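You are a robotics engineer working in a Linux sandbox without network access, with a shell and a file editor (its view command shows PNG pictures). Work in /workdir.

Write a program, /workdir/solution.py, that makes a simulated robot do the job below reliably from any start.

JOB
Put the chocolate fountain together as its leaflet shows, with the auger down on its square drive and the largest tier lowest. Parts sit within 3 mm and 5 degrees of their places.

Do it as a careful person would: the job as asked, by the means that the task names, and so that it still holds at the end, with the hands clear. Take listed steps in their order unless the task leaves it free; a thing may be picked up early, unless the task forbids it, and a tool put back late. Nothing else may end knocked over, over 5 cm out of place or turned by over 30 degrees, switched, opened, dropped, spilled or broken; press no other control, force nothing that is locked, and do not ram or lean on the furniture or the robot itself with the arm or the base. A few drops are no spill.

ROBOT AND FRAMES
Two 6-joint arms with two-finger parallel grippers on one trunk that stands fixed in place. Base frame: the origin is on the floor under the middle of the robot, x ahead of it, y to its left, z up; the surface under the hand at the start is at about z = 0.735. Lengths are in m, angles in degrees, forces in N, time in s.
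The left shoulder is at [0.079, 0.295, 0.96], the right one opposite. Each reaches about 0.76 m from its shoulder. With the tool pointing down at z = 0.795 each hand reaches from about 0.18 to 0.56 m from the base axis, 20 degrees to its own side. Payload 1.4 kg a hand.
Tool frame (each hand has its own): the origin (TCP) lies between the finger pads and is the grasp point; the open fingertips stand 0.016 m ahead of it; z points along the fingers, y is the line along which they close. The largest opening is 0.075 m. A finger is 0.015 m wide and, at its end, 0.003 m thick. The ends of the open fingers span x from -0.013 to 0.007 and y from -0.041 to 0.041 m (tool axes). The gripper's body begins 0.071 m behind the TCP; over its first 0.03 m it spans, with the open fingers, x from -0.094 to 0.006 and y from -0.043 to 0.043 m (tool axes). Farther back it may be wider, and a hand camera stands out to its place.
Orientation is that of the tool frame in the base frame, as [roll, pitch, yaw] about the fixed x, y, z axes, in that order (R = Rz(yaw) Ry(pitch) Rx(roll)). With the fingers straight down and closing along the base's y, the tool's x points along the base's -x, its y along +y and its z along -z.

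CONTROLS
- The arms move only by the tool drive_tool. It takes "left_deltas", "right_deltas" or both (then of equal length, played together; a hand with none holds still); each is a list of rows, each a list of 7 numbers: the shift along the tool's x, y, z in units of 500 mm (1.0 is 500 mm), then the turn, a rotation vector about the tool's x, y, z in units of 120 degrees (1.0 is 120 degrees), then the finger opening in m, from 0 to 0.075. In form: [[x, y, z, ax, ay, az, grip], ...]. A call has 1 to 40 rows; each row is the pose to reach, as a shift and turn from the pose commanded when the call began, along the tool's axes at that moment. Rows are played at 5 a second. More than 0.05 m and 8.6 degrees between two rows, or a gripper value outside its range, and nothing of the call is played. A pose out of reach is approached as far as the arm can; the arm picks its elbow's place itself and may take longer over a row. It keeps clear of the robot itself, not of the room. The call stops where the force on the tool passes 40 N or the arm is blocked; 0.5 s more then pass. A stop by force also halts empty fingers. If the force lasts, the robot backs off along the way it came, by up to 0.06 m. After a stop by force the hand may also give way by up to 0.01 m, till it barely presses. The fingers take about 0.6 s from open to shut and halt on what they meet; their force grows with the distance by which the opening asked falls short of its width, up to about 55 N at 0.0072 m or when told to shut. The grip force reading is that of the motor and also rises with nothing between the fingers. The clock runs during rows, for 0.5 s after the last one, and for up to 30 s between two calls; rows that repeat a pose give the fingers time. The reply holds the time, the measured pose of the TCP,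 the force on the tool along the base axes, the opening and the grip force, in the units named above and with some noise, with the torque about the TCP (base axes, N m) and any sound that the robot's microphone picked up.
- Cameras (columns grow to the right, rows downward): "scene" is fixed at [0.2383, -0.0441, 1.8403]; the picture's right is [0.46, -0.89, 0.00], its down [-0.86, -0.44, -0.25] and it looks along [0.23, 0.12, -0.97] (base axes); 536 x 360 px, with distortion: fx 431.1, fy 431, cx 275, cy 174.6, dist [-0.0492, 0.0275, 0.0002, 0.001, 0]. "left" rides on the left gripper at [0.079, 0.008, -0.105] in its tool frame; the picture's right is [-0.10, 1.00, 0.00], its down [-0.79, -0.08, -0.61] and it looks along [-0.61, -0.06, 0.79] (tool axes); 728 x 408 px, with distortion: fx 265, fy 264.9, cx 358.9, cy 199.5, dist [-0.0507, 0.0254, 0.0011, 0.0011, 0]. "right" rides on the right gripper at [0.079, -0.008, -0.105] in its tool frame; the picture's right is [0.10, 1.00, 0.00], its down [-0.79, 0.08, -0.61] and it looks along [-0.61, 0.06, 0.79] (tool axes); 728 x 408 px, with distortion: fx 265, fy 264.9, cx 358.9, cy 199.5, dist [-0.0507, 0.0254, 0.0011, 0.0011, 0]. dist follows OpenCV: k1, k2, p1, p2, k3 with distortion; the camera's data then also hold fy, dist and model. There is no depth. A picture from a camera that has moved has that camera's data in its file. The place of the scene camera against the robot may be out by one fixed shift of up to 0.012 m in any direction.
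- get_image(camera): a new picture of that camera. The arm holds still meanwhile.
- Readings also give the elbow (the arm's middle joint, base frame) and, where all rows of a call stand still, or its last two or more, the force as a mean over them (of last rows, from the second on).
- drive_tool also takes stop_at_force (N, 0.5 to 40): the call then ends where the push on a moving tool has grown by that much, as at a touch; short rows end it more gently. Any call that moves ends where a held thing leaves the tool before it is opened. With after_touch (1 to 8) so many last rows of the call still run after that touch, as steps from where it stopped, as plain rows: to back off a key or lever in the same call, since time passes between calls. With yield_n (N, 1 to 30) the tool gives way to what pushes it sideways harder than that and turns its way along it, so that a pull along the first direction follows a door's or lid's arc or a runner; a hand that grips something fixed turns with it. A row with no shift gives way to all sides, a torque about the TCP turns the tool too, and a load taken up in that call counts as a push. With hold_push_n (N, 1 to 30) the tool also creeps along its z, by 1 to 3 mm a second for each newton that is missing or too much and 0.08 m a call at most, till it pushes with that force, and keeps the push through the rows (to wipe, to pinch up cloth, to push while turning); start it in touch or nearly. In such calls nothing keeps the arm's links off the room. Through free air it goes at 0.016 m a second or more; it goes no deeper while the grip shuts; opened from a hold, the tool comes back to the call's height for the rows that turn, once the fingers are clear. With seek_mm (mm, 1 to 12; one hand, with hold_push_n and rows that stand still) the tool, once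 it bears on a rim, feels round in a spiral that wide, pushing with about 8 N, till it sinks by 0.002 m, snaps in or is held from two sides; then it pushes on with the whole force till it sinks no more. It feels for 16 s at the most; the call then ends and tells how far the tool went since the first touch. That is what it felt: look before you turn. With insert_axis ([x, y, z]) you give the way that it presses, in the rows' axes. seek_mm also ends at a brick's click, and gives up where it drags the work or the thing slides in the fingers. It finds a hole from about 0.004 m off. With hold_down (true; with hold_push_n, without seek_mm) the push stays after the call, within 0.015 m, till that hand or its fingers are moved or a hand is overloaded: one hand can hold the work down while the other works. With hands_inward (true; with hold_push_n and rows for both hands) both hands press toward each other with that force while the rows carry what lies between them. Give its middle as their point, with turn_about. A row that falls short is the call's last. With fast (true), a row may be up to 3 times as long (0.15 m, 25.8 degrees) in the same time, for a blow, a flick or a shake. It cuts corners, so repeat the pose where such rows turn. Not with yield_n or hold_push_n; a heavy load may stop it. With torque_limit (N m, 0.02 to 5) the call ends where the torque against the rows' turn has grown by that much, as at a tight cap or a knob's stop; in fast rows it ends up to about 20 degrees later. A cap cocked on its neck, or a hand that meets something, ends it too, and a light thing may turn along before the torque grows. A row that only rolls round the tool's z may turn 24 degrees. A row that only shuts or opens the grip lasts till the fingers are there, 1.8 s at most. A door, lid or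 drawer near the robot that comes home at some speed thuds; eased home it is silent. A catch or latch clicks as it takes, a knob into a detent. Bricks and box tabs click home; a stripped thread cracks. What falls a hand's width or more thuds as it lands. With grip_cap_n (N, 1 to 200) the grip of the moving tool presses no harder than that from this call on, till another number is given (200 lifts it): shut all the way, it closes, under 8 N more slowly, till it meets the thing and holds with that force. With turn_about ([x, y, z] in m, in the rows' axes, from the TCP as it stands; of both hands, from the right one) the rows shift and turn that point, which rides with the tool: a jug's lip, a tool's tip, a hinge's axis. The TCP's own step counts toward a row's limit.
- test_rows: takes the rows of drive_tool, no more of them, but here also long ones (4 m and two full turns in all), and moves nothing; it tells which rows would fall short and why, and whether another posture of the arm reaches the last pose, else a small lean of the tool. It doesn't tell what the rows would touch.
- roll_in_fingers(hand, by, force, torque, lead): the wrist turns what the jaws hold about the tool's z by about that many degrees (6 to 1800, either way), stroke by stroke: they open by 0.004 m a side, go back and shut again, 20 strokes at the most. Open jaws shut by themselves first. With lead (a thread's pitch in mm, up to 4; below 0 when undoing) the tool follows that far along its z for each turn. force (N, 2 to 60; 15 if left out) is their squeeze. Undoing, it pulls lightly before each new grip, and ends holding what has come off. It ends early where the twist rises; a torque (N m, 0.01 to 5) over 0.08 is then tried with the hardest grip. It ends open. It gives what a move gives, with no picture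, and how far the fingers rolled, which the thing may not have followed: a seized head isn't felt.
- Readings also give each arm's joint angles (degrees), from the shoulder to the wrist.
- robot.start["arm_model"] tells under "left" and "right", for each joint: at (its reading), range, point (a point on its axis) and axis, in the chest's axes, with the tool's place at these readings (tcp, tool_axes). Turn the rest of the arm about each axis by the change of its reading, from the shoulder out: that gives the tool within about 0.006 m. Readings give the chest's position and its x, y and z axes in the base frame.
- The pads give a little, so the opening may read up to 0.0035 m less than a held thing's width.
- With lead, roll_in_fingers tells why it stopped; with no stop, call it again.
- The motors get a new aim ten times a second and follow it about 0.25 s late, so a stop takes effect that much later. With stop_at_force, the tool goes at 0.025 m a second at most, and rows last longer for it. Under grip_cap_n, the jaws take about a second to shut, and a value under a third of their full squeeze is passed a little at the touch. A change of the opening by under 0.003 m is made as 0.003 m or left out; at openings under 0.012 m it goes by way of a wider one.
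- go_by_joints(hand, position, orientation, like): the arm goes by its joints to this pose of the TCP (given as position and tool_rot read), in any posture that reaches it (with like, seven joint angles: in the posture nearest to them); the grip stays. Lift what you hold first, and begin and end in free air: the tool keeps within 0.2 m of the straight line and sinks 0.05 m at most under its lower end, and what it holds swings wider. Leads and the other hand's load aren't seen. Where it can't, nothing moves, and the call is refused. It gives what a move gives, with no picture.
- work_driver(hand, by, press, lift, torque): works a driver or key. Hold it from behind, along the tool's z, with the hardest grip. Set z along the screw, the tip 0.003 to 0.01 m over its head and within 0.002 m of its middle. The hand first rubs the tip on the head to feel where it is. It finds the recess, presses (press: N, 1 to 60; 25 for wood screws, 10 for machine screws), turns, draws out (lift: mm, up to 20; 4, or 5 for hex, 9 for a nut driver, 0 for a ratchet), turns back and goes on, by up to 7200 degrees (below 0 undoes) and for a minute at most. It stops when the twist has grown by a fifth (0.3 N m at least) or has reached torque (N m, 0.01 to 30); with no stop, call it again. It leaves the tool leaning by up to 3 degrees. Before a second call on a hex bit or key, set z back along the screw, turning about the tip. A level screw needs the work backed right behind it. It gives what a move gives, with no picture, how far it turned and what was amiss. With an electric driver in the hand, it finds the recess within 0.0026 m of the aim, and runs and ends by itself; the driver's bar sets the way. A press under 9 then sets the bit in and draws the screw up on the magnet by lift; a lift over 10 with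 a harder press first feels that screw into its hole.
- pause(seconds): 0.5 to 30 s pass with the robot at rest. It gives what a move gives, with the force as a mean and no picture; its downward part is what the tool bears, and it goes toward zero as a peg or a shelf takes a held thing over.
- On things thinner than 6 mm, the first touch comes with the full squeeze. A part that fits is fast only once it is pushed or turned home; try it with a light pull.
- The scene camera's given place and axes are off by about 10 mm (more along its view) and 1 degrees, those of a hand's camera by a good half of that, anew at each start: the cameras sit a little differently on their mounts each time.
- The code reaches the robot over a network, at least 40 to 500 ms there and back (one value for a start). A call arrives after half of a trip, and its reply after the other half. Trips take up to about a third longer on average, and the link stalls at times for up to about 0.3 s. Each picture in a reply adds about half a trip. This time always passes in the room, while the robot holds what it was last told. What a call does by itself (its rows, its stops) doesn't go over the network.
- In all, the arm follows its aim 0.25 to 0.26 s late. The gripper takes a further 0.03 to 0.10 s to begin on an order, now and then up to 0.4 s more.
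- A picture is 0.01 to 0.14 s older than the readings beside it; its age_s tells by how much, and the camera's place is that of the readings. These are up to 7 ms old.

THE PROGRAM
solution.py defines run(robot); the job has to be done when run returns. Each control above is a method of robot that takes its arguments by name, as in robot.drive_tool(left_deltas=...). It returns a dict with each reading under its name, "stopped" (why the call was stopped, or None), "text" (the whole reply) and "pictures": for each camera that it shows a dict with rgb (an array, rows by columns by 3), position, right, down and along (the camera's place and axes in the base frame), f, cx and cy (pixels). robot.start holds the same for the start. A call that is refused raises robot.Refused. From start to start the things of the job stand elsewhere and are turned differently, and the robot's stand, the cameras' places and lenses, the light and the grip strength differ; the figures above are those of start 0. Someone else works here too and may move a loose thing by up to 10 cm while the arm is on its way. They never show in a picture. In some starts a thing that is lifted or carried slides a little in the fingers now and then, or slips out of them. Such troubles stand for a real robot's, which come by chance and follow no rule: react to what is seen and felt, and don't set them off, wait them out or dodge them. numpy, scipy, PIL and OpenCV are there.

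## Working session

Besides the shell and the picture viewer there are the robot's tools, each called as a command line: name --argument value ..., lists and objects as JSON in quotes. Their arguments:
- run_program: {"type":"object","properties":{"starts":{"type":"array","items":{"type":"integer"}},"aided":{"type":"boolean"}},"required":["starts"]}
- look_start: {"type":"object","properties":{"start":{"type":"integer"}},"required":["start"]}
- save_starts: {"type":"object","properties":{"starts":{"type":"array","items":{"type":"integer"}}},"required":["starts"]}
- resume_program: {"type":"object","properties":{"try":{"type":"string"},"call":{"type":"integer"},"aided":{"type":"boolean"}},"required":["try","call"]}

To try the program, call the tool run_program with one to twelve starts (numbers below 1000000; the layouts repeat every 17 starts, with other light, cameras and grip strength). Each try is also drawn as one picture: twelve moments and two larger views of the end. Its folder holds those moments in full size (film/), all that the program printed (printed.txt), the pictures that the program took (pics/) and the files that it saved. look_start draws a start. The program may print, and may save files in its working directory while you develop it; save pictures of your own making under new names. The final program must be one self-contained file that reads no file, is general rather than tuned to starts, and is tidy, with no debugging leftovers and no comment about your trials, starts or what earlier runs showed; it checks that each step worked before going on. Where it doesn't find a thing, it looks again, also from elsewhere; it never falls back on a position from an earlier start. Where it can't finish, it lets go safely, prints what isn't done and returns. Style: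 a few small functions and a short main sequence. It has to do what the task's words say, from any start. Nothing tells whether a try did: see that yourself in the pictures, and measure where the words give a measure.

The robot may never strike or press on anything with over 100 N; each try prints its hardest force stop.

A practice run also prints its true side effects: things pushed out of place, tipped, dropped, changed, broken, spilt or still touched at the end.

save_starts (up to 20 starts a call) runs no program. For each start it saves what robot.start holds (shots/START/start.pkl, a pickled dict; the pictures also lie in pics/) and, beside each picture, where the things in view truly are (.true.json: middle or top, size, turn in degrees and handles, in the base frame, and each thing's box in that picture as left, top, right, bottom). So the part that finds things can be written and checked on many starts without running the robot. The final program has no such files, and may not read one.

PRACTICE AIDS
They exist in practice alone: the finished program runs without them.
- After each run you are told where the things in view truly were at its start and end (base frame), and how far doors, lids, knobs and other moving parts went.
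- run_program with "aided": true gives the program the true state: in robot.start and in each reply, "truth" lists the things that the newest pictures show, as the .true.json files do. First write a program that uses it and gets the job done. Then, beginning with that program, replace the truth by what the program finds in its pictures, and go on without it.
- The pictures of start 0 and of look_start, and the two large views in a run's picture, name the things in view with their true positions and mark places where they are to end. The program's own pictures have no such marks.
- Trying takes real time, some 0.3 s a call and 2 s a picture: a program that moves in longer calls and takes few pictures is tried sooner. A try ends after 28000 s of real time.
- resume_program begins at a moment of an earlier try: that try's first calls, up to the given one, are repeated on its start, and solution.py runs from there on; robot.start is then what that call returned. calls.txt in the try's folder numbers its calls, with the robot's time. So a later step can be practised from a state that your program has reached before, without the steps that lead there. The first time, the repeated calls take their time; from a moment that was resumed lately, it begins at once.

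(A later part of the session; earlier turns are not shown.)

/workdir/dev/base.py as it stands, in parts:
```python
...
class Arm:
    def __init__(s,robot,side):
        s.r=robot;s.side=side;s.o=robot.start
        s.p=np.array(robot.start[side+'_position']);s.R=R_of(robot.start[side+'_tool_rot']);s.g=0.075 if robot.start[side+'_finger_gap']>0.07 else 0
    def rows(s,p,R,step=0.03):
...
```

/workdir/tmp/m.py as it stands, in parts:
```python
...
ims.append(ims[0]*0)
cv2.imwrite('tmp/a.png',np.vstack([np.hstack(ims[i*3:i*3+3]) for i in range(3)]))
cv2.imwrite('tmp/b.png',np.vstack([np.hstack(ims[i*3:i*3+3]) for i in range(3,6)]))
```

```bash
cd /workdir; head -16 runs/004_start2/printed.txt; ls runs/004_start2; cat > dev/show.py <<'E'
import sys,pickle,cv2,numpy as np
def sheet(ims,cols,out='tmp/a.png'):
    h=max(i.shape[0] for i in ims);w=max(i.shape[1] for i in ims)
    ims=[np.pad(i,((0,h-i.shape[0]),(0,w-i.shape[1]),(0,0))) for i in ims]
    while len(ims)%cols: ims.append(ims[0]*0)
    cv2.imwrite(out,np.vstack([np.hstack(ims[i:i+cols]) for i in range(0,len(ims),cols)])[:,:,::-1])
def flip(im,txt=''):
    im=np.ascontiguousarray(im[::-1,::-1]);cv2.putText(im,str(txt),(5,20),0,0.7,(0,255,0),2);return im
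if __name__=='__main__':
    L=pickle.load(open(sys.argv[1]+'/log.pkl','rb'))
    idx=eval(sys.argv[2]);print(len(L))
    sheet([flip(L[i]['pic']['rgb'],f"{i} {L[i]['tag']}") for i in idx if i<len(L)],int(sys.argv[3]),sys.argv[4] if len(sys.argv)>4 else 'tmp/a.png')
E
python3 dev/show.py runs/004_start2 "[0,1,2,4,5,6]" 2; python3 dev/show.py runs/004_start2 "range(7,16)" 3 tmp/b.png;python3 dev/show.py runs/004_start2 "range(16,25)" 3 tmp/c.png
```

```text
[27.7507  9.9599 92.8388 77.0706 90.1814 27.6506] [27.8, 9.9, 0.0, 92.8, 77.1, 90.2, 27.7]
[41.7886 12.1214 90.122  77.3584 89.5512 41.5901] [41.8, 12.1, 0.0, 90.1, 77.4, 89.6, 41.7]
go right [ 0.35 -0.25  1.02] err [-0.8  0.4 -1.9] [-0.5  0.7 -0.2] None [6.7, -11.0, 0.0, 107.5, 56.3, 79.1, -20.4] [0.55, 0.04, 0.23] 0.075 0.1
go left [0.45 0.15 1.08] err [-0.8 -0.5 -1.5] [-0.1  0.5 -0.2] None [27.2, 1.4, 0.0, 91.6, 40.8, 110.1, 18.4] [1.36, -0.99, 1.18] 0.075 0.0
go right [0.3635 0.0116 1.1176] err [ 0.7 -0.7  1. ] [-0.1 -0.3 -0.6] None [35.3, 12.7, 0.0, 69.0, 58.3, 53.6, -35.6] [-1.08, -0.82, -1.63] 0.075 0.1
go left [0.45 0.15 1.08] err [-0.4 -0.6 -1.8] [ 0.   0.3 -0.4] None [27.2, 1.3, 0.0, 91.8, 40.5, 110.2, 18.1] [0.65, -0.57, 1.04] 0.036 0.1
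go left [0.45 0.15 1.08] err [-0.3 -0.4 -1.8] [-0.1  0.3 -0.3] None [27.2, 1.3, 0.0, 91.8, 40.5, 110.2, 18.3] [0.1, -0.52, 0.05] 0.0 44.3
go left [0.4 0.1 1.1] err [-1.1 -0.4  0.1] [ 0.1 -0.2 -0. ] None [8.6, -4.6, 0.0, 111.7, 12.0, 21.1, -27.7] [-1.95, -0.65, -1.05] 0.036 0.1
go left [0.4  0.08 1.04] err [-0.4  0.6  0.3] [-0.5 -0.1 -0.1] None [27.7, 19.0, 0.0, 69.6, 71.7, 66.3, -48.3] [-2.07, 0.8, -1.52] 0.036 0.0
go left [0.35 0.3  1.  ] err [-0.6 -2.3 -0.5] [-0.2  0.3 -0.6] None [0.4, -4.7, 0.0, 104.5, 60.5, 89.8, -0.1] [1.34, 0.0, 0.88] 0.075 0.1
go right [ 0.2945 -0.0071  0.869 ] err [1.1 1.5 2.8] [ 0.7 -0.4  0.2] None [51.3, 22.4, 0.0, 101.9, 42.0, 97.5, 30.2] [-0.19, -0.29, 0.56] 0.075 0.0
go right [0.3147 0.0002 0.8593] err [ 1.1 -0.3 -2.2] [-0.2  0.5 -0.2] None [54.3, 16.0, 0.0, 118.9, 15.7, 108.7, 29.6] [0.68, 1.47, -0.17] 0.075 0.1
go right [0.3087 0.0066 0.853 ] err [ 1.1 -0.8 -0.7] [-0.9  2.9 -0.6] None [58.8, 12.6, 0.0, 131.6, -4.7, 116.2, 27.6] [0.32, 0.66, -0.05] 0.075 0.1
go right [ 0.3601 -0.192   0.9084] err [1.4 0.1 1.8] [-0.9  1.7 -0.3] None [20.8, 6.0, 0.0, 113.8, 43.4, 97.3, 19.9] [-2.03, -0.43, -0.42] 0.075 0.0
go right [ 0.356  -0.152   0.8103] err [-2.3 -4.   2.6] [-0.9  2.  -0.2] None [25.0, 24.6, 0.0, 113.7, 34.9, 94.2, 24.9] [-1.16, -0.69, 0.61] 0.075 0.1
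go right [ 0.3901 -0.152   0.8116] err [-1.  -2.1 -1. ] [-0.8  2.3 -0.5] None [30.9, 14.1, 0.0, 140.4, -12.5, 111.2, 23.6] [1.09, 0.64, 0.01] 0.075 0.0
calls.txt
film
film.png
log.pkl
pics
printed.txt
solution.py
25
25
25
```

View /workdir/tmp/a.png

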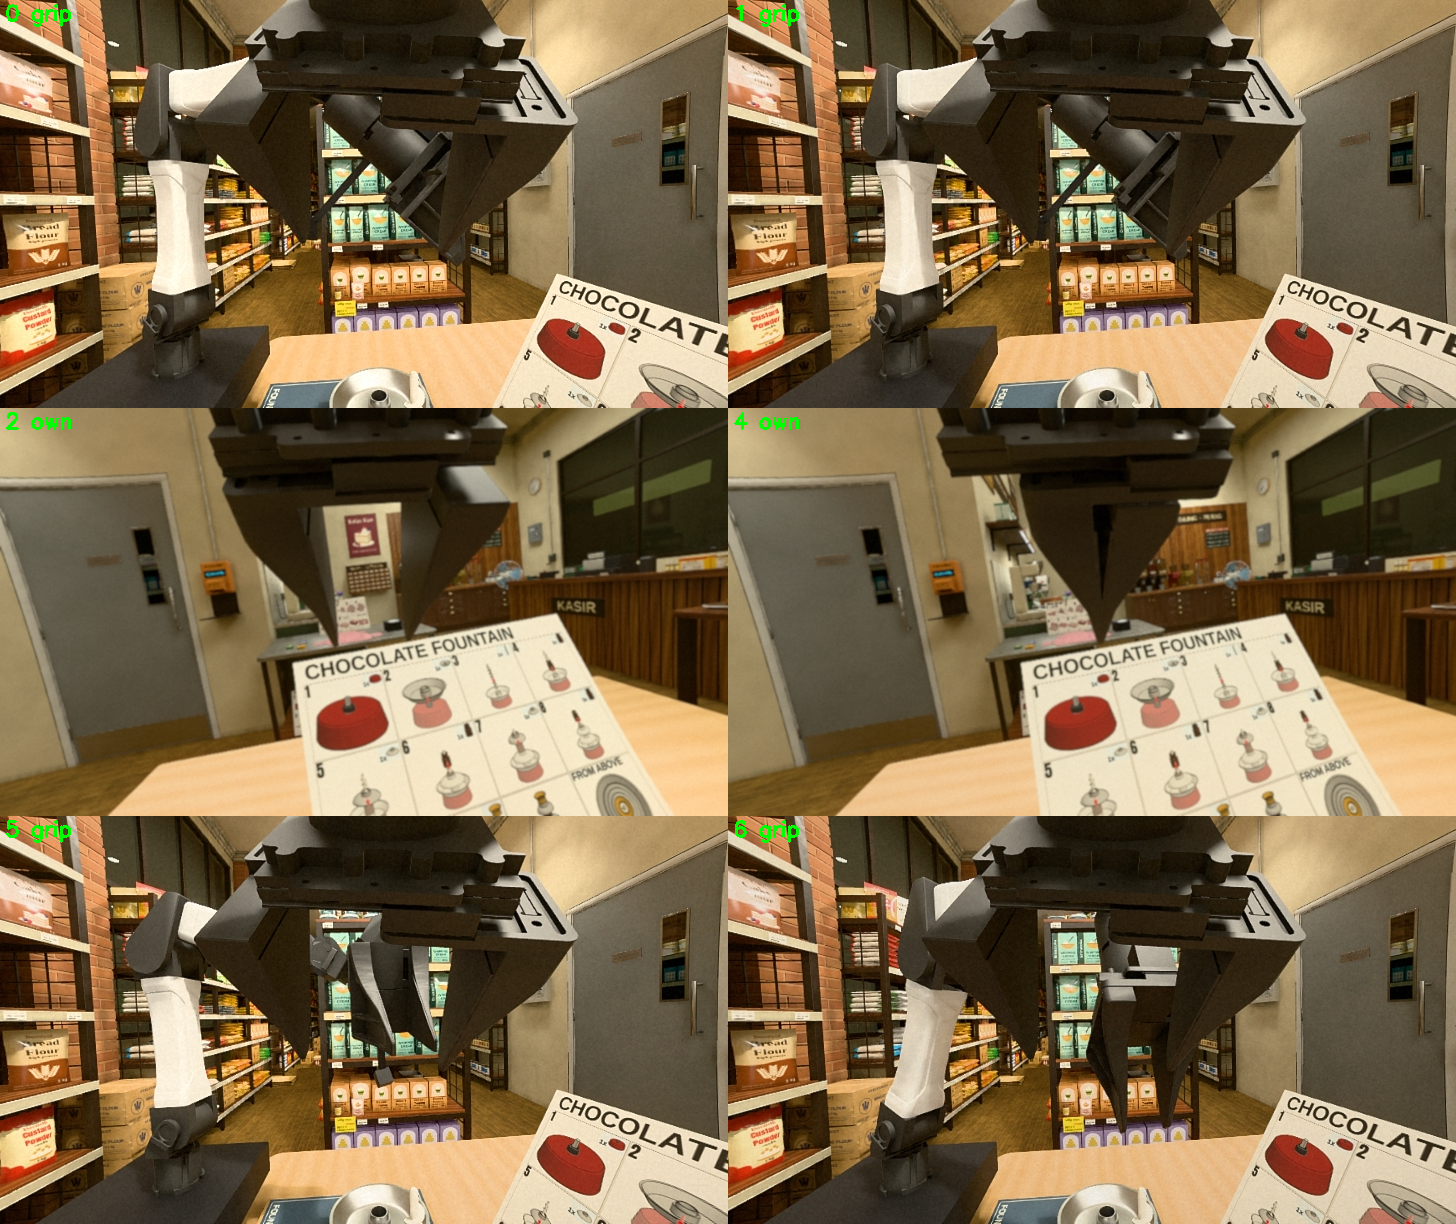

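View /workdir/tmp/b.png

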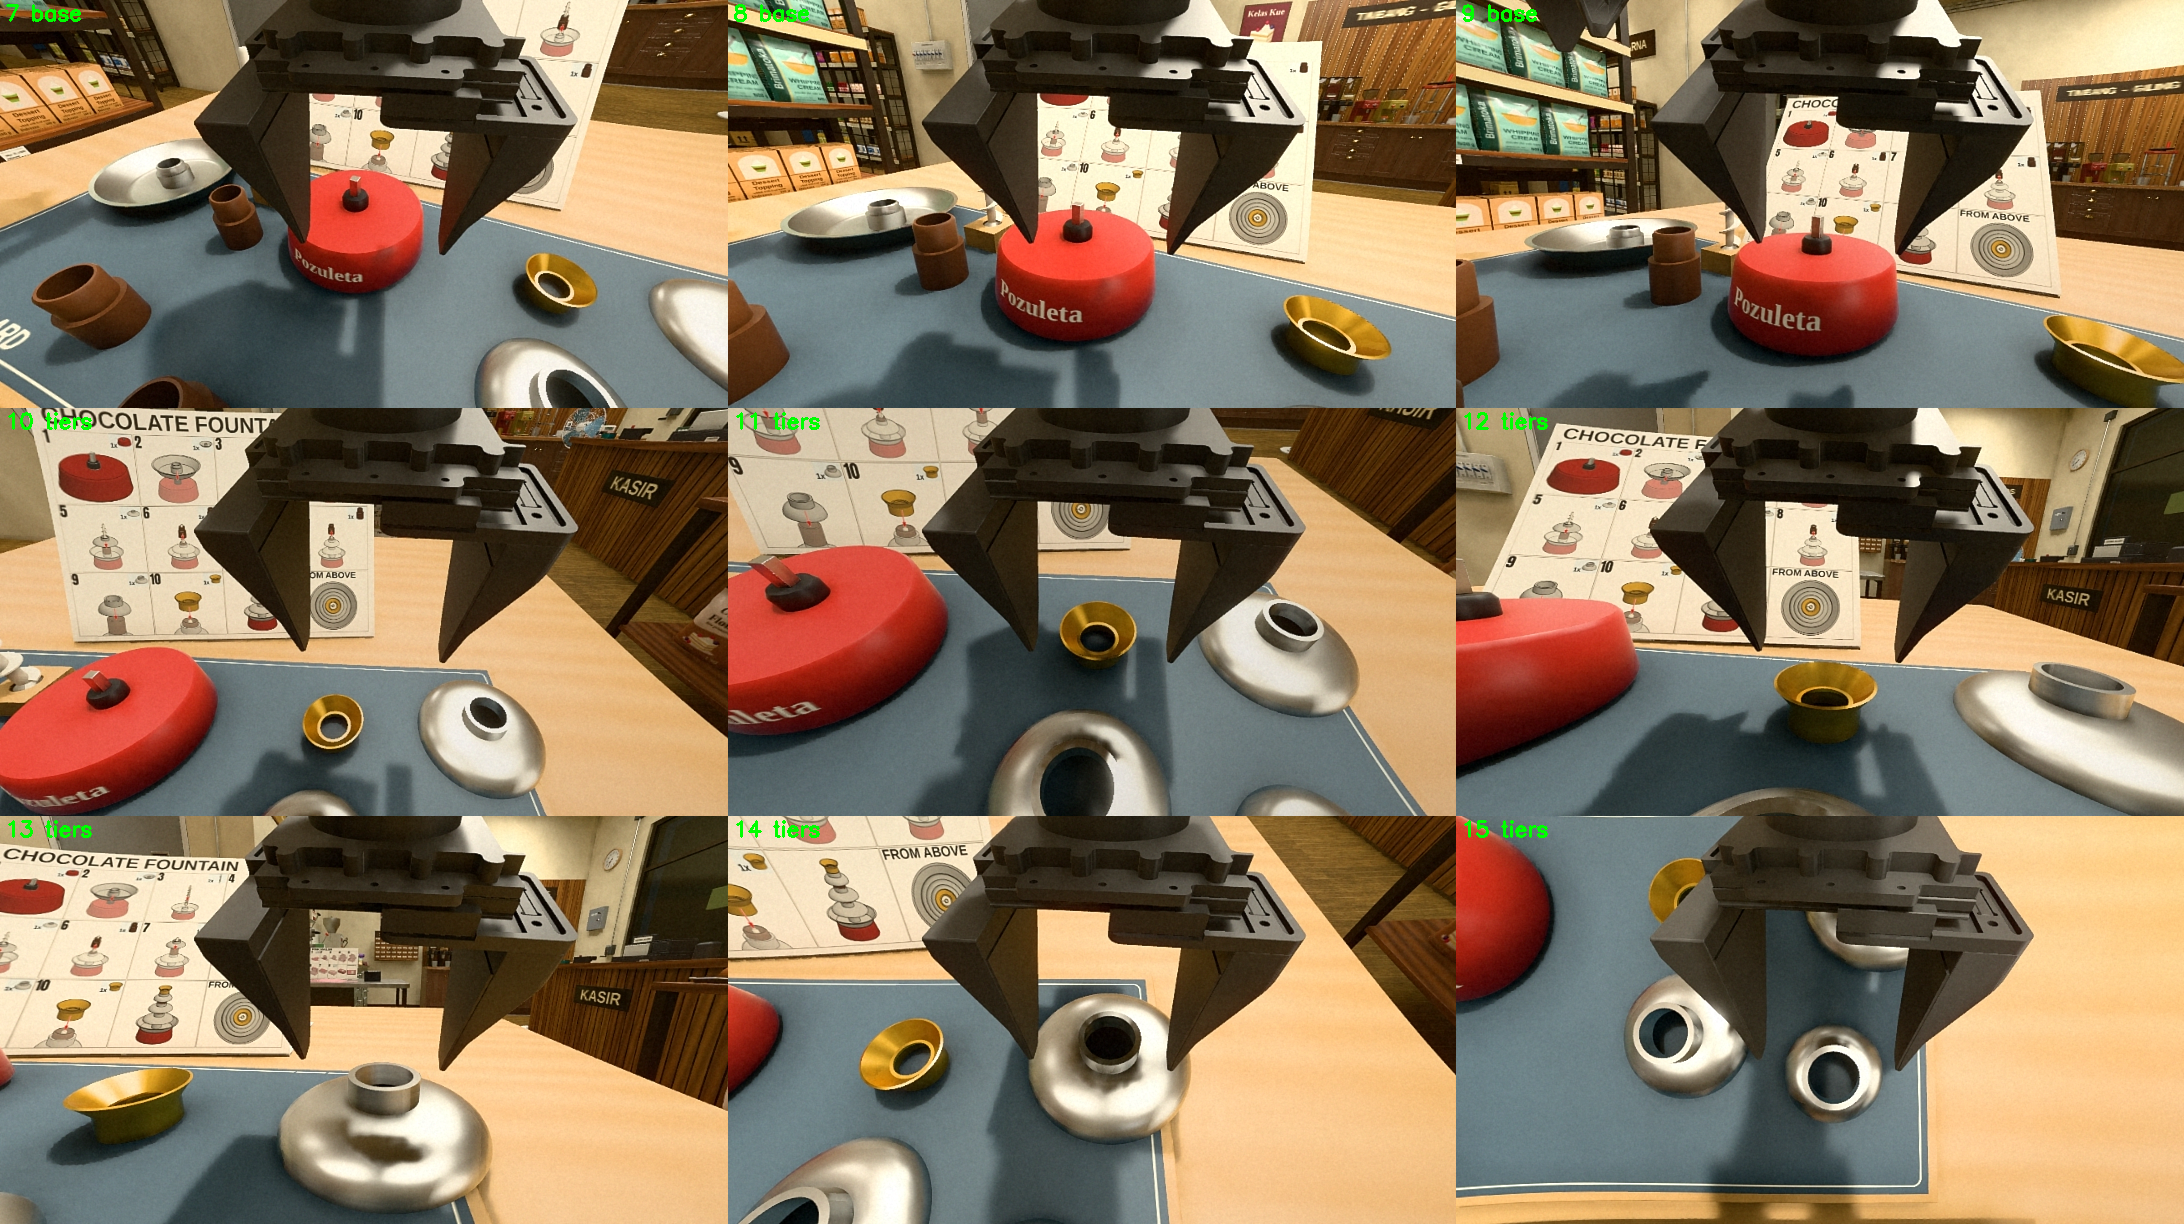

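View /workdir/tmp/c.png

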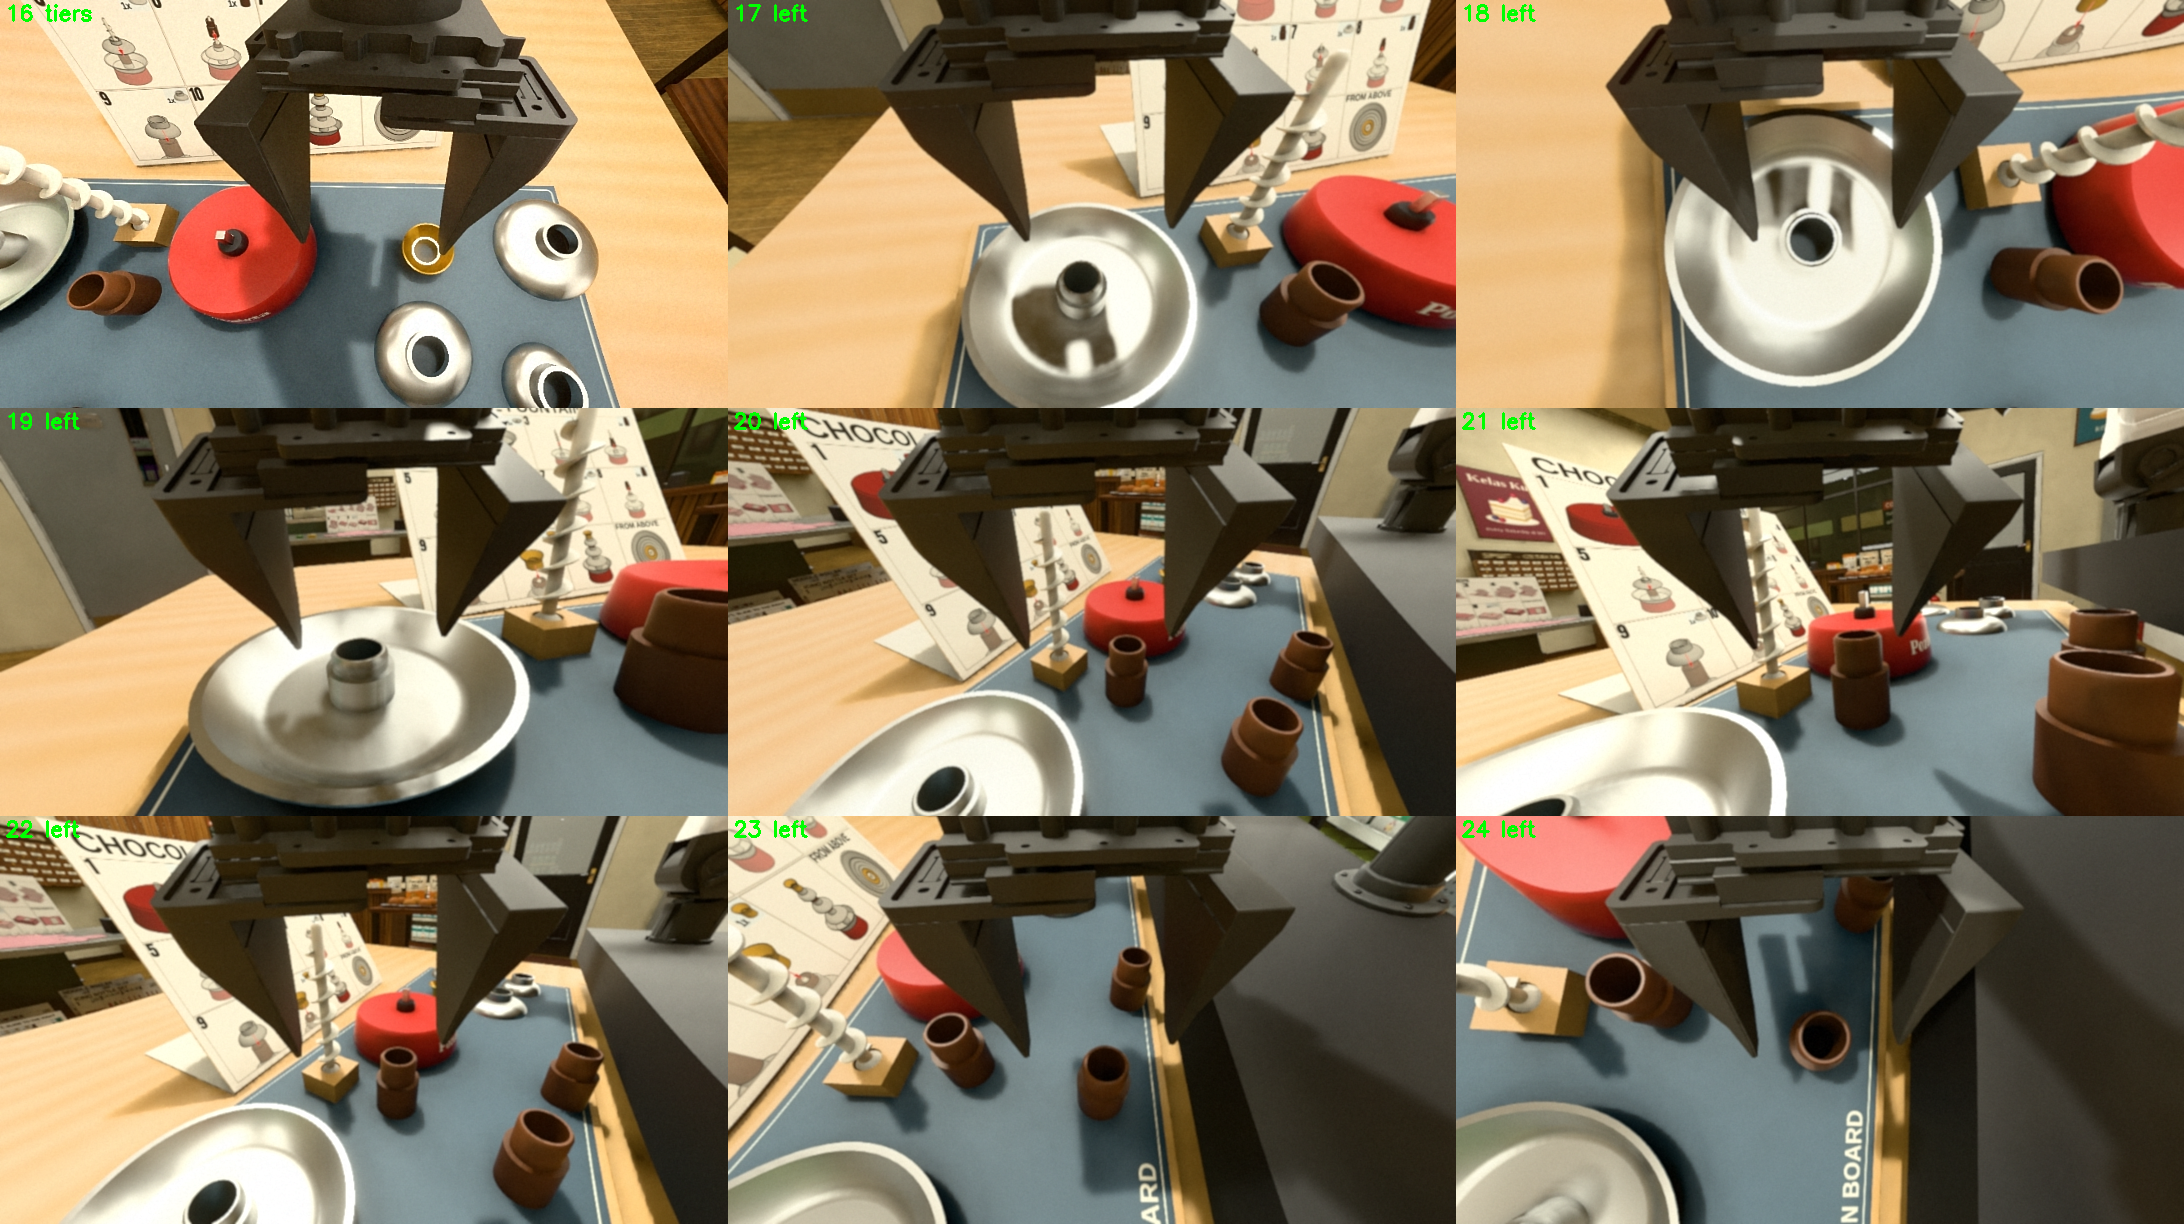

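```bash
cd /workdir; cat > tmp/c.py <<'E'
import sys;sys.path.insert(0,'dev')
from show import *
L=pickle.load(open('runs/004_start2/log.pkl','rb'))
def crop(i,x,y,r,out=440):
    im=L[i]['pic']['rgb'][::-1,::-1]
    return cv2.resize(cv2.getRectSubPix(np.ascontiguousarray(im),(2*r,2*r),(x-.5,y-.5)),(out,out),interpolation=cv2.INTER_CUBIC)
sheet([crop(8,350,222,30),crop(12,370,295,60),crop(14,180,240,55),crop(13,384,280,60),crop(15,378,258,55),crop(19,360,268,50),crop(18,356,238,45),crop(19,550,200,55),crop(23,140,245,45),crop(17,590,100,55),crop(21,405,272,55),crop(1,385,175,95)],4)
E
python3 tmp/c.py
```

```text
(no output)
```

View /workdir/tmp/a.png

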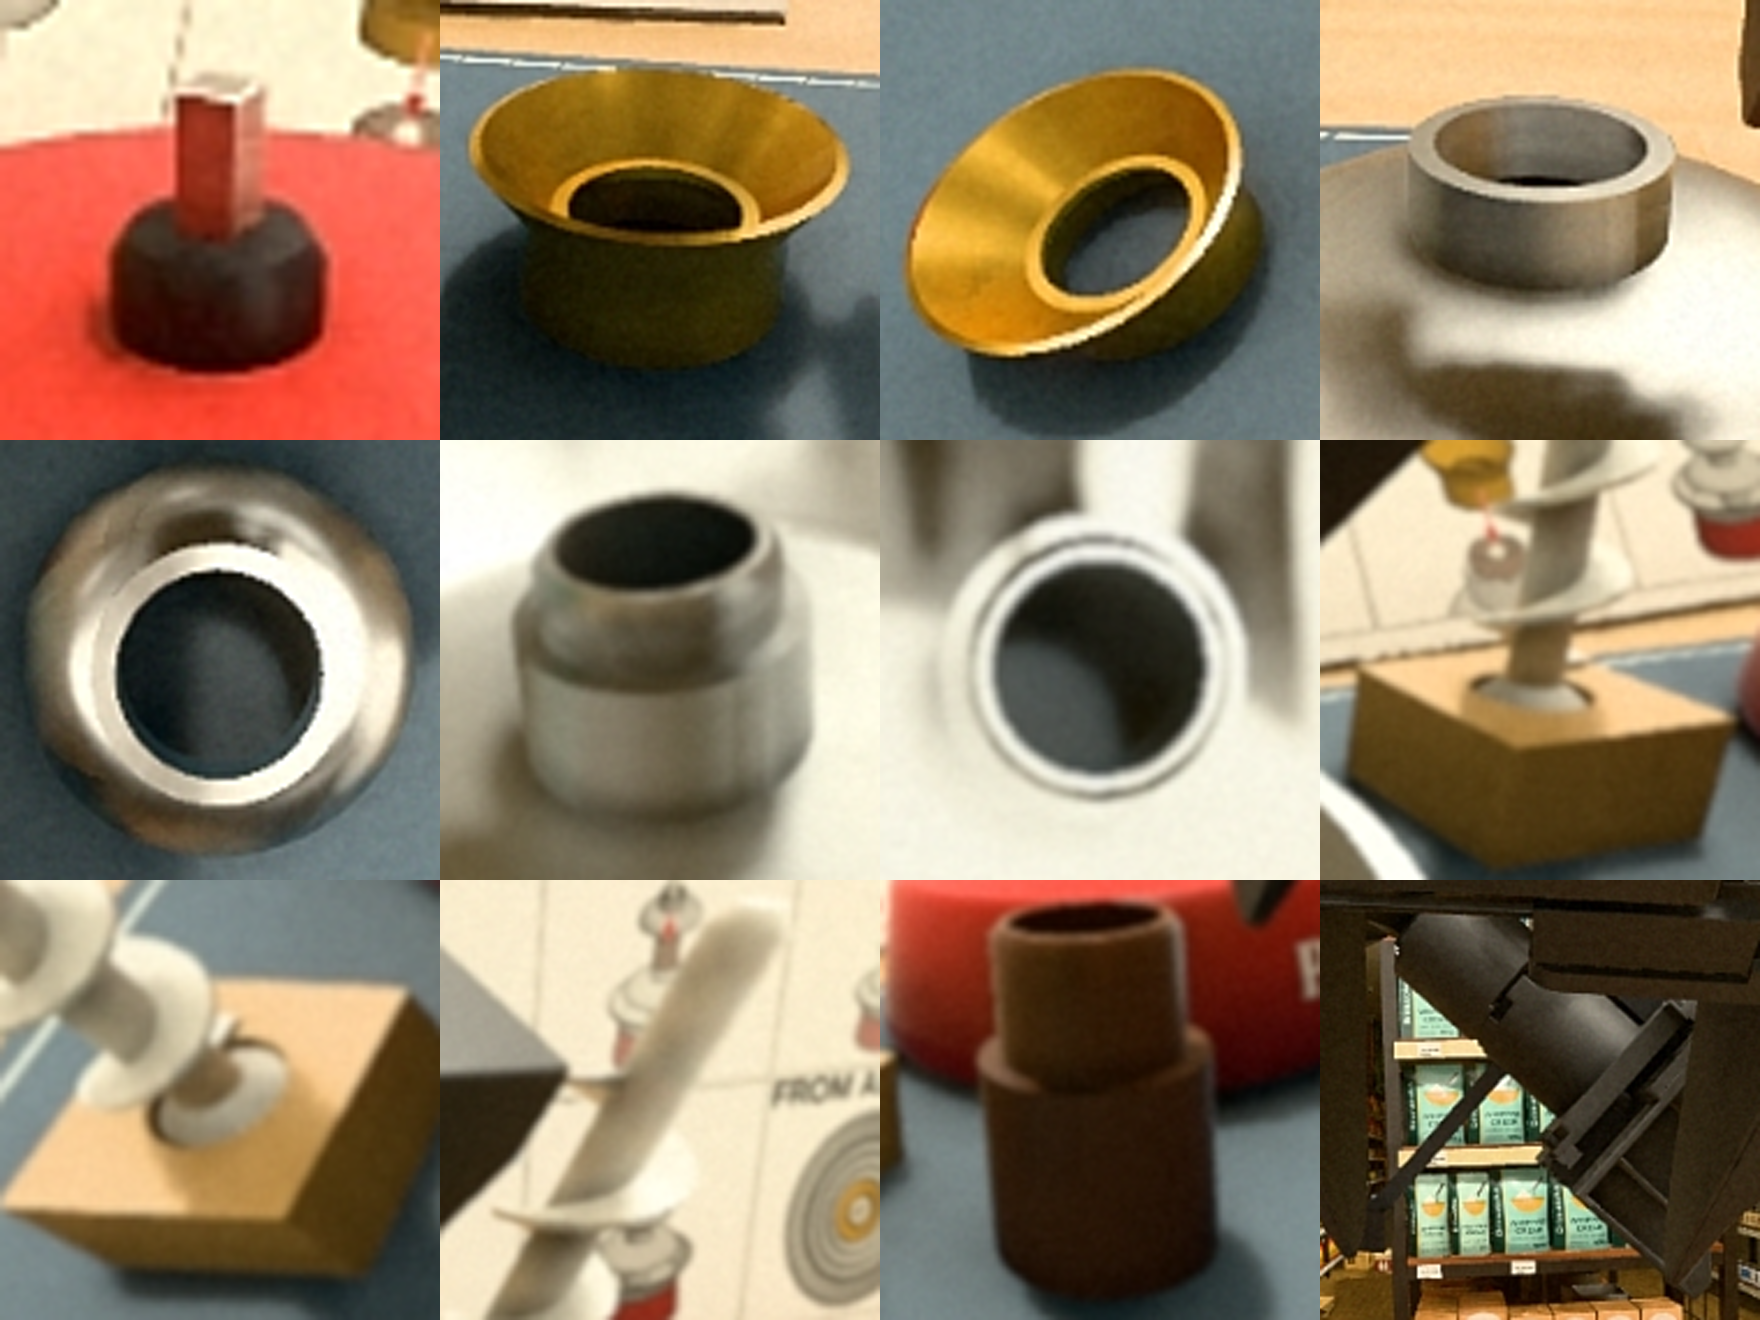

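```bash
cd /workdir; pip list 2>/dev/null | head -30; free -g; cat > dev/vis.py <<'E'
import numpy as np, cv2, pickle
from scipy.spatial.transform import Rotation as Rot
UP=np.array([0,0,1.])
def unit(v): return v/np.linalg.norm(v,axis=-1,keepdims=True)
def turn(w): return cv2.Rodrigues(np.asarray(w,float))[0]
class View:
    def __init__(s,pic):
        s.rgb=pic['rgb'];s.p=np.array(pic['position'],float)
        u,_,v=np.linalg.svd(np.column_stack([pic['right'],pic['down'],pic['along']]));s.R=u@v
        s.p0=s.p.copy();s.R0=s.R.copy()
        s.f=np.array([pic['f'],pic.get('fy',pic['f'])]);s.c=np.array([pic['cx'],pic['cy']]);s.dist=np.array(pic.get('dist',np.zeros(5)),float)
        s.im=cv2.GaussianBlur(np.sqrt(s.rgb.astype(np.float32)+8)*16,(0,0),0.7)
        s.mask=np.zeros(s.rgb.shape[:2],bool)
    def proj_c(s,q):
        z=np.maximum(q[...,2],1e-3);x=q[...,0]/z;y=q[...,1]/z;r=np.minimum(x*x+y*y,3.5);k1,k2,p1,p2,k3=s.dist
        g=1+r*(k1+r*(k2+r*k3))
        return np.stack([x*g+2*p1*x*y+p2*(r+2*x*x),y*g+p1*(r+2*y*y)+2*p2*x*y],-1)*s.f+s.c
    def proj(s,P): return s.proj_c((P-s.p)@s.R)
    def ray(s,uv):
        K=np.array([[s.f[0],0,s.c[0]],[0,s.f[1],s.c[1]],[0,0,1]])
        n=cv2.undistortPointsIter(np.array(uv,float).reshape(-1,1,2),K,s.dist,None,None,(3,30,1e-6)).reshape(-1,2)
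        return unit(np.c_[n,np.ones(len(n))])@s.R.T
    def sample(s,uv,im=None):
        uv=uv.astype(np.float32)
        return cv2.remap(s.im if im is None else im,uv[...,0],uv[...,1],cv2.INTER_LINEAR,borderMode=cv2.BORDER_REPLICATE)
    def free(s,uv):
        h,w=s.mask.shape;i=np.round(uv).astype(int)
        ins=(i[...,0]>2)&(i[...,0]<w-3)&(i[...,1]>2)&(i[...,1]<h-3)
        return ins&~s.mask[np.clip(i[...,1],0,h-1),np.clip(i[...,0],0,w-1)]
def frame(axis):
    a=np.cross(UP,axis);n=np.linalg.norm(a)
    return turn(a/max(n,1e-9)*np.arctan2(n,axis[2]))
def hidden(prof,eye,P,eps=0.0015):
    """profile Nx2, eye and P in local axes: is the line of sight cut by the solid"""
    D=eye-P;D=D/np.linalg.norm(D,axis=1)[:,None]
    a,b=prof[:-1],prof[1:];dz=b[:,1]-a[:,1];dz=np.where(abs(dz)<1e-5,1e-5,dz);k=(b[:,0]-a[:,0])/dz
    r0=a[:,0]+k*(P[:,2:3]-a[:,1]);r1=k*D[:,2:3]
    A=(D[:,:2]**2).sum(1)[:,None]-r1*r1;B=(D[:,:2]*P[:,:2]).sum(1)[:,None]-r0*r1;C=(P[:,:2]**2).sum(1)[:,None]-r0*r0
    disc=B*B-A*C;sq=np.sqrt(np.maximum(disc,0));out=np.zeros(len(P),bool);A=np.where(abs(A)<1e-12,1e-12,A)
    for sg in(-1,1):
        t=(-B+sg*sq)/A;u=(P[:,2:3]+t*D[:,2:3]-a[:,1])/dz
        out|=((disc>0)&(t>eps)&(u>=0)&(u<=1)).any(1)
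    return out
def edges(prof,sharp,eye,step):
    """returns (u index along profile, angle, is circle)"""
    a,b=prof[:-1],prof[1:];d=b-a;L=np.linalg.norm(d,axis=1);n=np.c_[d[:,1],-d[:,0]]/L[:,None]
    rho=np.hypot(*eye[:2]);az=np.arctan2(eye[1],eye[0]);out=[]
    def facing(i,t): return n[i,0]*(rho*np.cos(t-az)-a[i,0])+n[i,1]*(eye[2]-a[i,1])>0
    for i in range(len(a)):
        if a[i,0]>1e-4:
            t=np.linspace(0,2*np.pi,max(8,int(2*np.pi*a[i,0]/step)),endpoint=False)
            f0,f1=facing(i-1,t),facing(i,t)
            t=t[(f0|f1) if sharp[i] else (f0!=f1)]
            out.append(np.c_[np.full(len(t),i),t,np.ones(len(t))])
        if abs(n[i,0])>1e-3:
            c=(a[i,0]-n[i,1]*(eye[2]-a[i,1])/n[i,0])/rho;m=int(L[i]/step+.3)
            if abs(c)<1 and m:
                for sg in(-1,1): out.append(np.c_[i+(np.arange(m)+.5)/m,np.full(m,az+sg*np.arccos(c)),np.zeros(m)])
    return np.vstack(out)
def edge_pts(prof,E):
    i=E[:,0].astype(int);u=(E[:,0]-i)[:,None];d=prof[i+1]-prof[i];q=prof[i]+u*d;c,s=np.cos(E[:,1]),np.sin(E[:,1])
    P=np.c_[q[:,0]*c,q[:,0]*s,q[:,1]]
    T=np.where(E[:,2:3]>0,np.c_[-s,c,0*c],unit(np.c_[d[:,0]*c,d[:,0]*s,d[:,1]]))
    return P,T
def normals(v,P,T):
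    uv=v.proj(P);t=unit(v.proj(P+1e-4*T)-uv+1e-12)
    return uv,np.c_[-t[:,1],t[:,0]]
def search(v,uv,n,reach):
    s=np.arange(-reach-1.5,reach+1.6,0.5);t=np.c_[n[:,1],-n[:,0]]
    L=sum(v.sample(uv[:,None]+s[None,:,None]*n[:,None]+k*t[:,None]) for k in(-1.2,0,1.2))/3
    g=np.linalg.norm(L[:,2:]-L[:,:-2],axis=2);s=s[1:-1]
    pk=(g[:,1:-1]>=g[:,:-2])&(g[:,1:-1]>g[:,2:])
    sc=np.where(pk,np.minimum(g[:,1:-1],40)*np.exp(-0.5*(s[1:-1]/(0.6*reach))**2),0)
    j=sc.argmax(1)+1;r=np.arange(len(j));a,b,c=g[r,j-1],g[r,j],g[r,j+1]
    off=s[j]+0.25*(a-c)/np.minimum(a-2*b+c,-1e-6)
    return np.clip(off,-reach-1,reach+1),np.where(sc.max(1)>0,np.clip((b-3)/10,0,1),0)
def orient_maps(v,blur=1.5):
    gx=cv2.Sobel(v.im,cv2.CV_32F,1,0)/8;gy=cv2.Sobel(v.im,cv2.CV_32F,0,1)/8
    xx,yy,xy=(gx*gx).sum(2),(gy*gy).sum(2),(gx*gy).sum(2)
    m=np.dstack([xx-yy,2*xy])/(xx+yy+100)[...,None];m[v.mask]=0
    return cv2.GaussianBlur(m,(0,0),blur)
E
cat > dev/shapes.py <<'E'
import numpy as np
def tier(R): return [(R-2,0,0),(R,1,1),(R-(R-22)*.12,8,0),(R-(R-22)*.3,13,0),(R-(R-22)*.6,17,0),(22,19,1),(22,32,1),(17.6,32,1),(17.6,18,1),(R*.7,10,0)]
RAW={'fountain base':[(0,0,0),(70,0,0),(72,3,0),(68,46,0),(64,50,0),(12,50,1),(12,59,0),(9,62,0),(0,62,0)],
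'tower tube':[(17.5,0,1),(21,0,1),(21,38,1),(17,38,1),(17,58.5,0),(15.5,60,0),(14.5,60,1),(14.5,10,1),(17.5,10,0)],
'large tier':tier(62.5),'medium tier':tier(50.5),'small tier':tier(38.5),
'crown':[(17.5,0,1),(21,0,1),(21,12,0),(28.5,23,1),(27,24,1),(17,13,1),(14,13,1),(14,10,1),(17.5,10,0)],
'basin':[(13,0,1),(60,0,0),(85,22,1),(81,22,1),(55,3,0),(17,3,1),(17,21,1),(15,21,0),(15,30,0),(14,32,0),(13,32,1)],
}
PROF={k:np.array(v+v[:1],float)[:,:2]/1000 for k,v in RAW.items()}
SHARP={k:np.array(v)[:,2]>0 for k,v in RAW.items()}
E
cat > dev/ba.py <<'E'
import sys;sys.path.insert(0,'dev')
from vis import *;from shapes import *;from show import sheet
np.set_printoptions(precision=2,suppress=True,linewidth=200)
POLY={'right':[(270,0),(240,45),(190,120),(205,155),(303,250),(316,240),(316,100),(378,100),(380,128),(445,132),(434,255),(448,260),(550,180),(584,125),(530,35),(490,0)],
'left':[(195,0),(145,85),(200,165),(296,247),(307,240),(290,108),(375,100),(375,68),(432,65),(432,225),(446,233),(555,130),(572,90),(515,35),(505,0)]}
def mkview(e):
    v=View(e['pic']);m=np.zeros(v.mask.shape,np.uint8);cv2.fillPoly(m,[np.array(POLY[e['side']])],1);v.mask=m[::-1,::-1]>0;v.e=e;return v
def scene_edges(v,objs,px=3):
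    out=[]
    for k,(nm,pos) in enumerate(objs):
        if (pos-v.p)@v.R[:,2]<0.04: continue
        E=edges(PROF[nm],SHARP[nm],v.p-pos,px*np.linalg.norm(v.p-pos)/265);P,T=edge_pts(PROF[nm],E);P=P+pos
        uv,n=normals(v,P,T);m=v.free(uv)
        for n2,p2 in objs:
            if m.any(): m[m]&=~hidden(PROF[n2],v.p-p2,P[m]-p2)
        if m.sum()>10: out.append((k,E[m],P[m],uv[m],n[m]))
    return out
def jac(v,P,n):
    uv=v.proj(P);return np.stack([((v.proj(P+1e-5*e)-uv)*n).sum(1)/1e-5 for e in np.eye(3)],1)
def coarse(v,objs):
    M=orient_maps(v,2.5);S=scene_edges(v,objs,6);P=np.vstack([s[2] for s in S]);n=np.vstack([s[4] for s in S]);o=np.c_[n[:,0]**2-n[:,1]**2,2*n[:,0]*n[:,1]]
    rng=np.random.default_rng(0);sd=np.array([.04]*3+[.006]*3);X=rng.normal(size=(6000,6))*sd
    for it in range(8):
        Rs=Rot.from_rotvec(X[:,:3]).as_matrix()@v.R
        sc=(v.sample(v.proj_c((P[None]-(v.p+X[:,3:])[:,None])@Rs),M)*o).sum((1,2))/len(P)
        b=X[np.argsort(-sc)[:30]];X=np.vstack([b,np.repeat(b,30,0)+rng.normal(size=(900,6))*sd*0.35*0.75**it])
    v.R=turn(b[0,:3])@v.R;v.p=v.p+b[0,3:];return sc.max()
def refine(v,objs,reaches=(8,6,4,3,2,2)):
    for reach in reaches:
        S=scene_edges(v,objs);P,uv,n=[np.vstack([s[i] for s in S]) for i in(2,3,4)]
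        off,w=search(v,uv,n,reach);G=jac(v,P,n);J=-np.c_[np.cross(P-v.p,G),G];x=np.zeros(6)
        for _ in range(5):
            ww=w/(1+((off-J@x)/(reach*.3))**2);x=np.linalg.solve(J.T@(J*ww[:,None])+np.eye(6)*1e2,J.T@(ww*off))
        v.R=turn(x[:3])@v.R;v.p=v.p+x[3:]
    return np.mean(w*(abs(off)<1))
def overlay(v,objs,k=2):
    im=cv2.resize(v.rgb,None,fx=k,fy=k,interpolation=cv2.INTER_CUBIC)
    for s in scene_edges(v,objs):
        for u in s[3]: cv2.circle(im,tuple(np.round(((u+.5)*k-.5)*16).astype(int)),14,(0,255,0),-1,cv2.LINE_AA,4)
    return np.ascontiguousarray(im[::-1,::-1])
def objs_of(L):
    T={}
    for e in L:
        for t in e['truth']:
            if t['name'] in PROF and t['tilt']==0: T[t['name'],tuple(t['centre'])]=(t['name'],np.r_[t['centre'][:2],0.747])
    return list(T.values())
if __name__=='__main__':
    L=pickle.load(open('runs/004_start2/log.pkl','rb'));objs=objs_of(L);V=[]
    for i in range(7,25):
        v=mkview(L[i]);a=coarse(v,objs);b=refine(v,objs);V.append(v)
        tcp=np.array(L[i]['read'][L[i]['side']+'_position']);dR=v.R@v.R0.T
        print(i,L[i]['side'],'%.2f %.2f'%(a,b),Rot.from_matrix(dR).as_rotvec(degrees=True),(v.p-v.p0)*1000,'tcp',(v.p+dR@(tcp-v.p0)-tcp)*1000)
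    pickle.dump((V,objs),open('tmp/V.pkl','wb'))
    sheet([overlay(V[i-7],objs,1.4) for i in(8,11,13,15,19,21)],2)
E
time python3 dev/ba.py
```

```text
               total        used        free      shared  buff/cache   available
Mem:               3           0           3           0           0           3
Swap:              0           0           0
7 right 0.38 0.54 [-1.69  4.07 -3.6 ] [ 5.5  -3.49 12.33] tcp [  2.11 -11.79   4.52]
8 right 0.33 0.46 [-1.16  4.25 -2.82] [-0.33 -4.62  7.31] tcp [ -1.45 -11.18  -2.09]
9 right 0.32 0.44 [-1.01  4.34 -1.95] [-1.77 -7.84  4.65] tcp [ -1.34 -12.19  -5.28]
10 right 0.48 0.64 [ 1.11  3.03 -3.49] [ 0.73  4.1  12.5 ] tcp [-3.14 -0.87  6.94]
11 right 0.40 0.57 [ 0.27  3.64 -4.1 ] [ 7.15  0.29 15.46] tcp [ 1.29 -5.72  9.73]
12 right 0.39 0.50 [ 1.36  2.14 -2.52] [-3.86  0.08  2.12] tcp [-4.61 -5.   -2.6 ]
13 right 0.39 0.62 [ 3.42  1.76 -2.16] [-7.17  8.2   3.32] tcp [-7.73  4.78 -0.34]
14 right 0.41 0.60 [ 1.74  1.96 -4.63] [ 6.17  5.13 13.6 ] tcp [ 2.89  2.38 11.19]
15 right 0.38 0.55 [-1.36  2.78 -4.56] [20.09  4.75 17.18] tcp [14.04  0.82 16.58]
16 right 0.40 0.66 [-1.6   3.18 -4.4 ] [15.67  4.25 15.14] tcp [ 9.17 -3.16 12.14]
17 left 0.40 0.38 [-2.55  3.31 -4.16] [ 6.05 16.12 -0.36] tcp [-0.22  5.28 -5.13]
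18 left 0.45 0.49 [-6.88  2.14 -1.96] [ 6.87 21.83 -2.03] tcp [ 1.52  5.81 -0.73]
19 left 0.31 0.40 [-0.47  4.63 -4.77] [ 6.64 13.62  0.17] tcp [ 1.71  3.09 -9.59]
20 left 0.36 0.45 [ 0.14  2.32 -4.02] [12.15  9.61 -0.47] tcp [ 2.92  5.28 -3.29]
21 left 0.30 0.38 [ 0.92  1.91 -3.55] [11.65  9.81 -3.73] tcp [ 4.37  5.57 -7.9 ]
22 left 0.36 0.45 [ 0.14  2.12 -3.66] [10.5  10.25  0.57] tcp [ 2.09  6.28 -2.04]
23 left 0.37 0.46 [ 0.61  3.18 -2.74] [14.19  7.06  0.67] tcp [ 4.6   8.12 -0.22]
24 left 0.37 0.45 [ 1.85  4.14 -1.45] [16.9   3.65  3.47] tcp [7.09 8.11 3.69]
real	0m12.180s
user	0m10.460s
sys	0m2.275s
```

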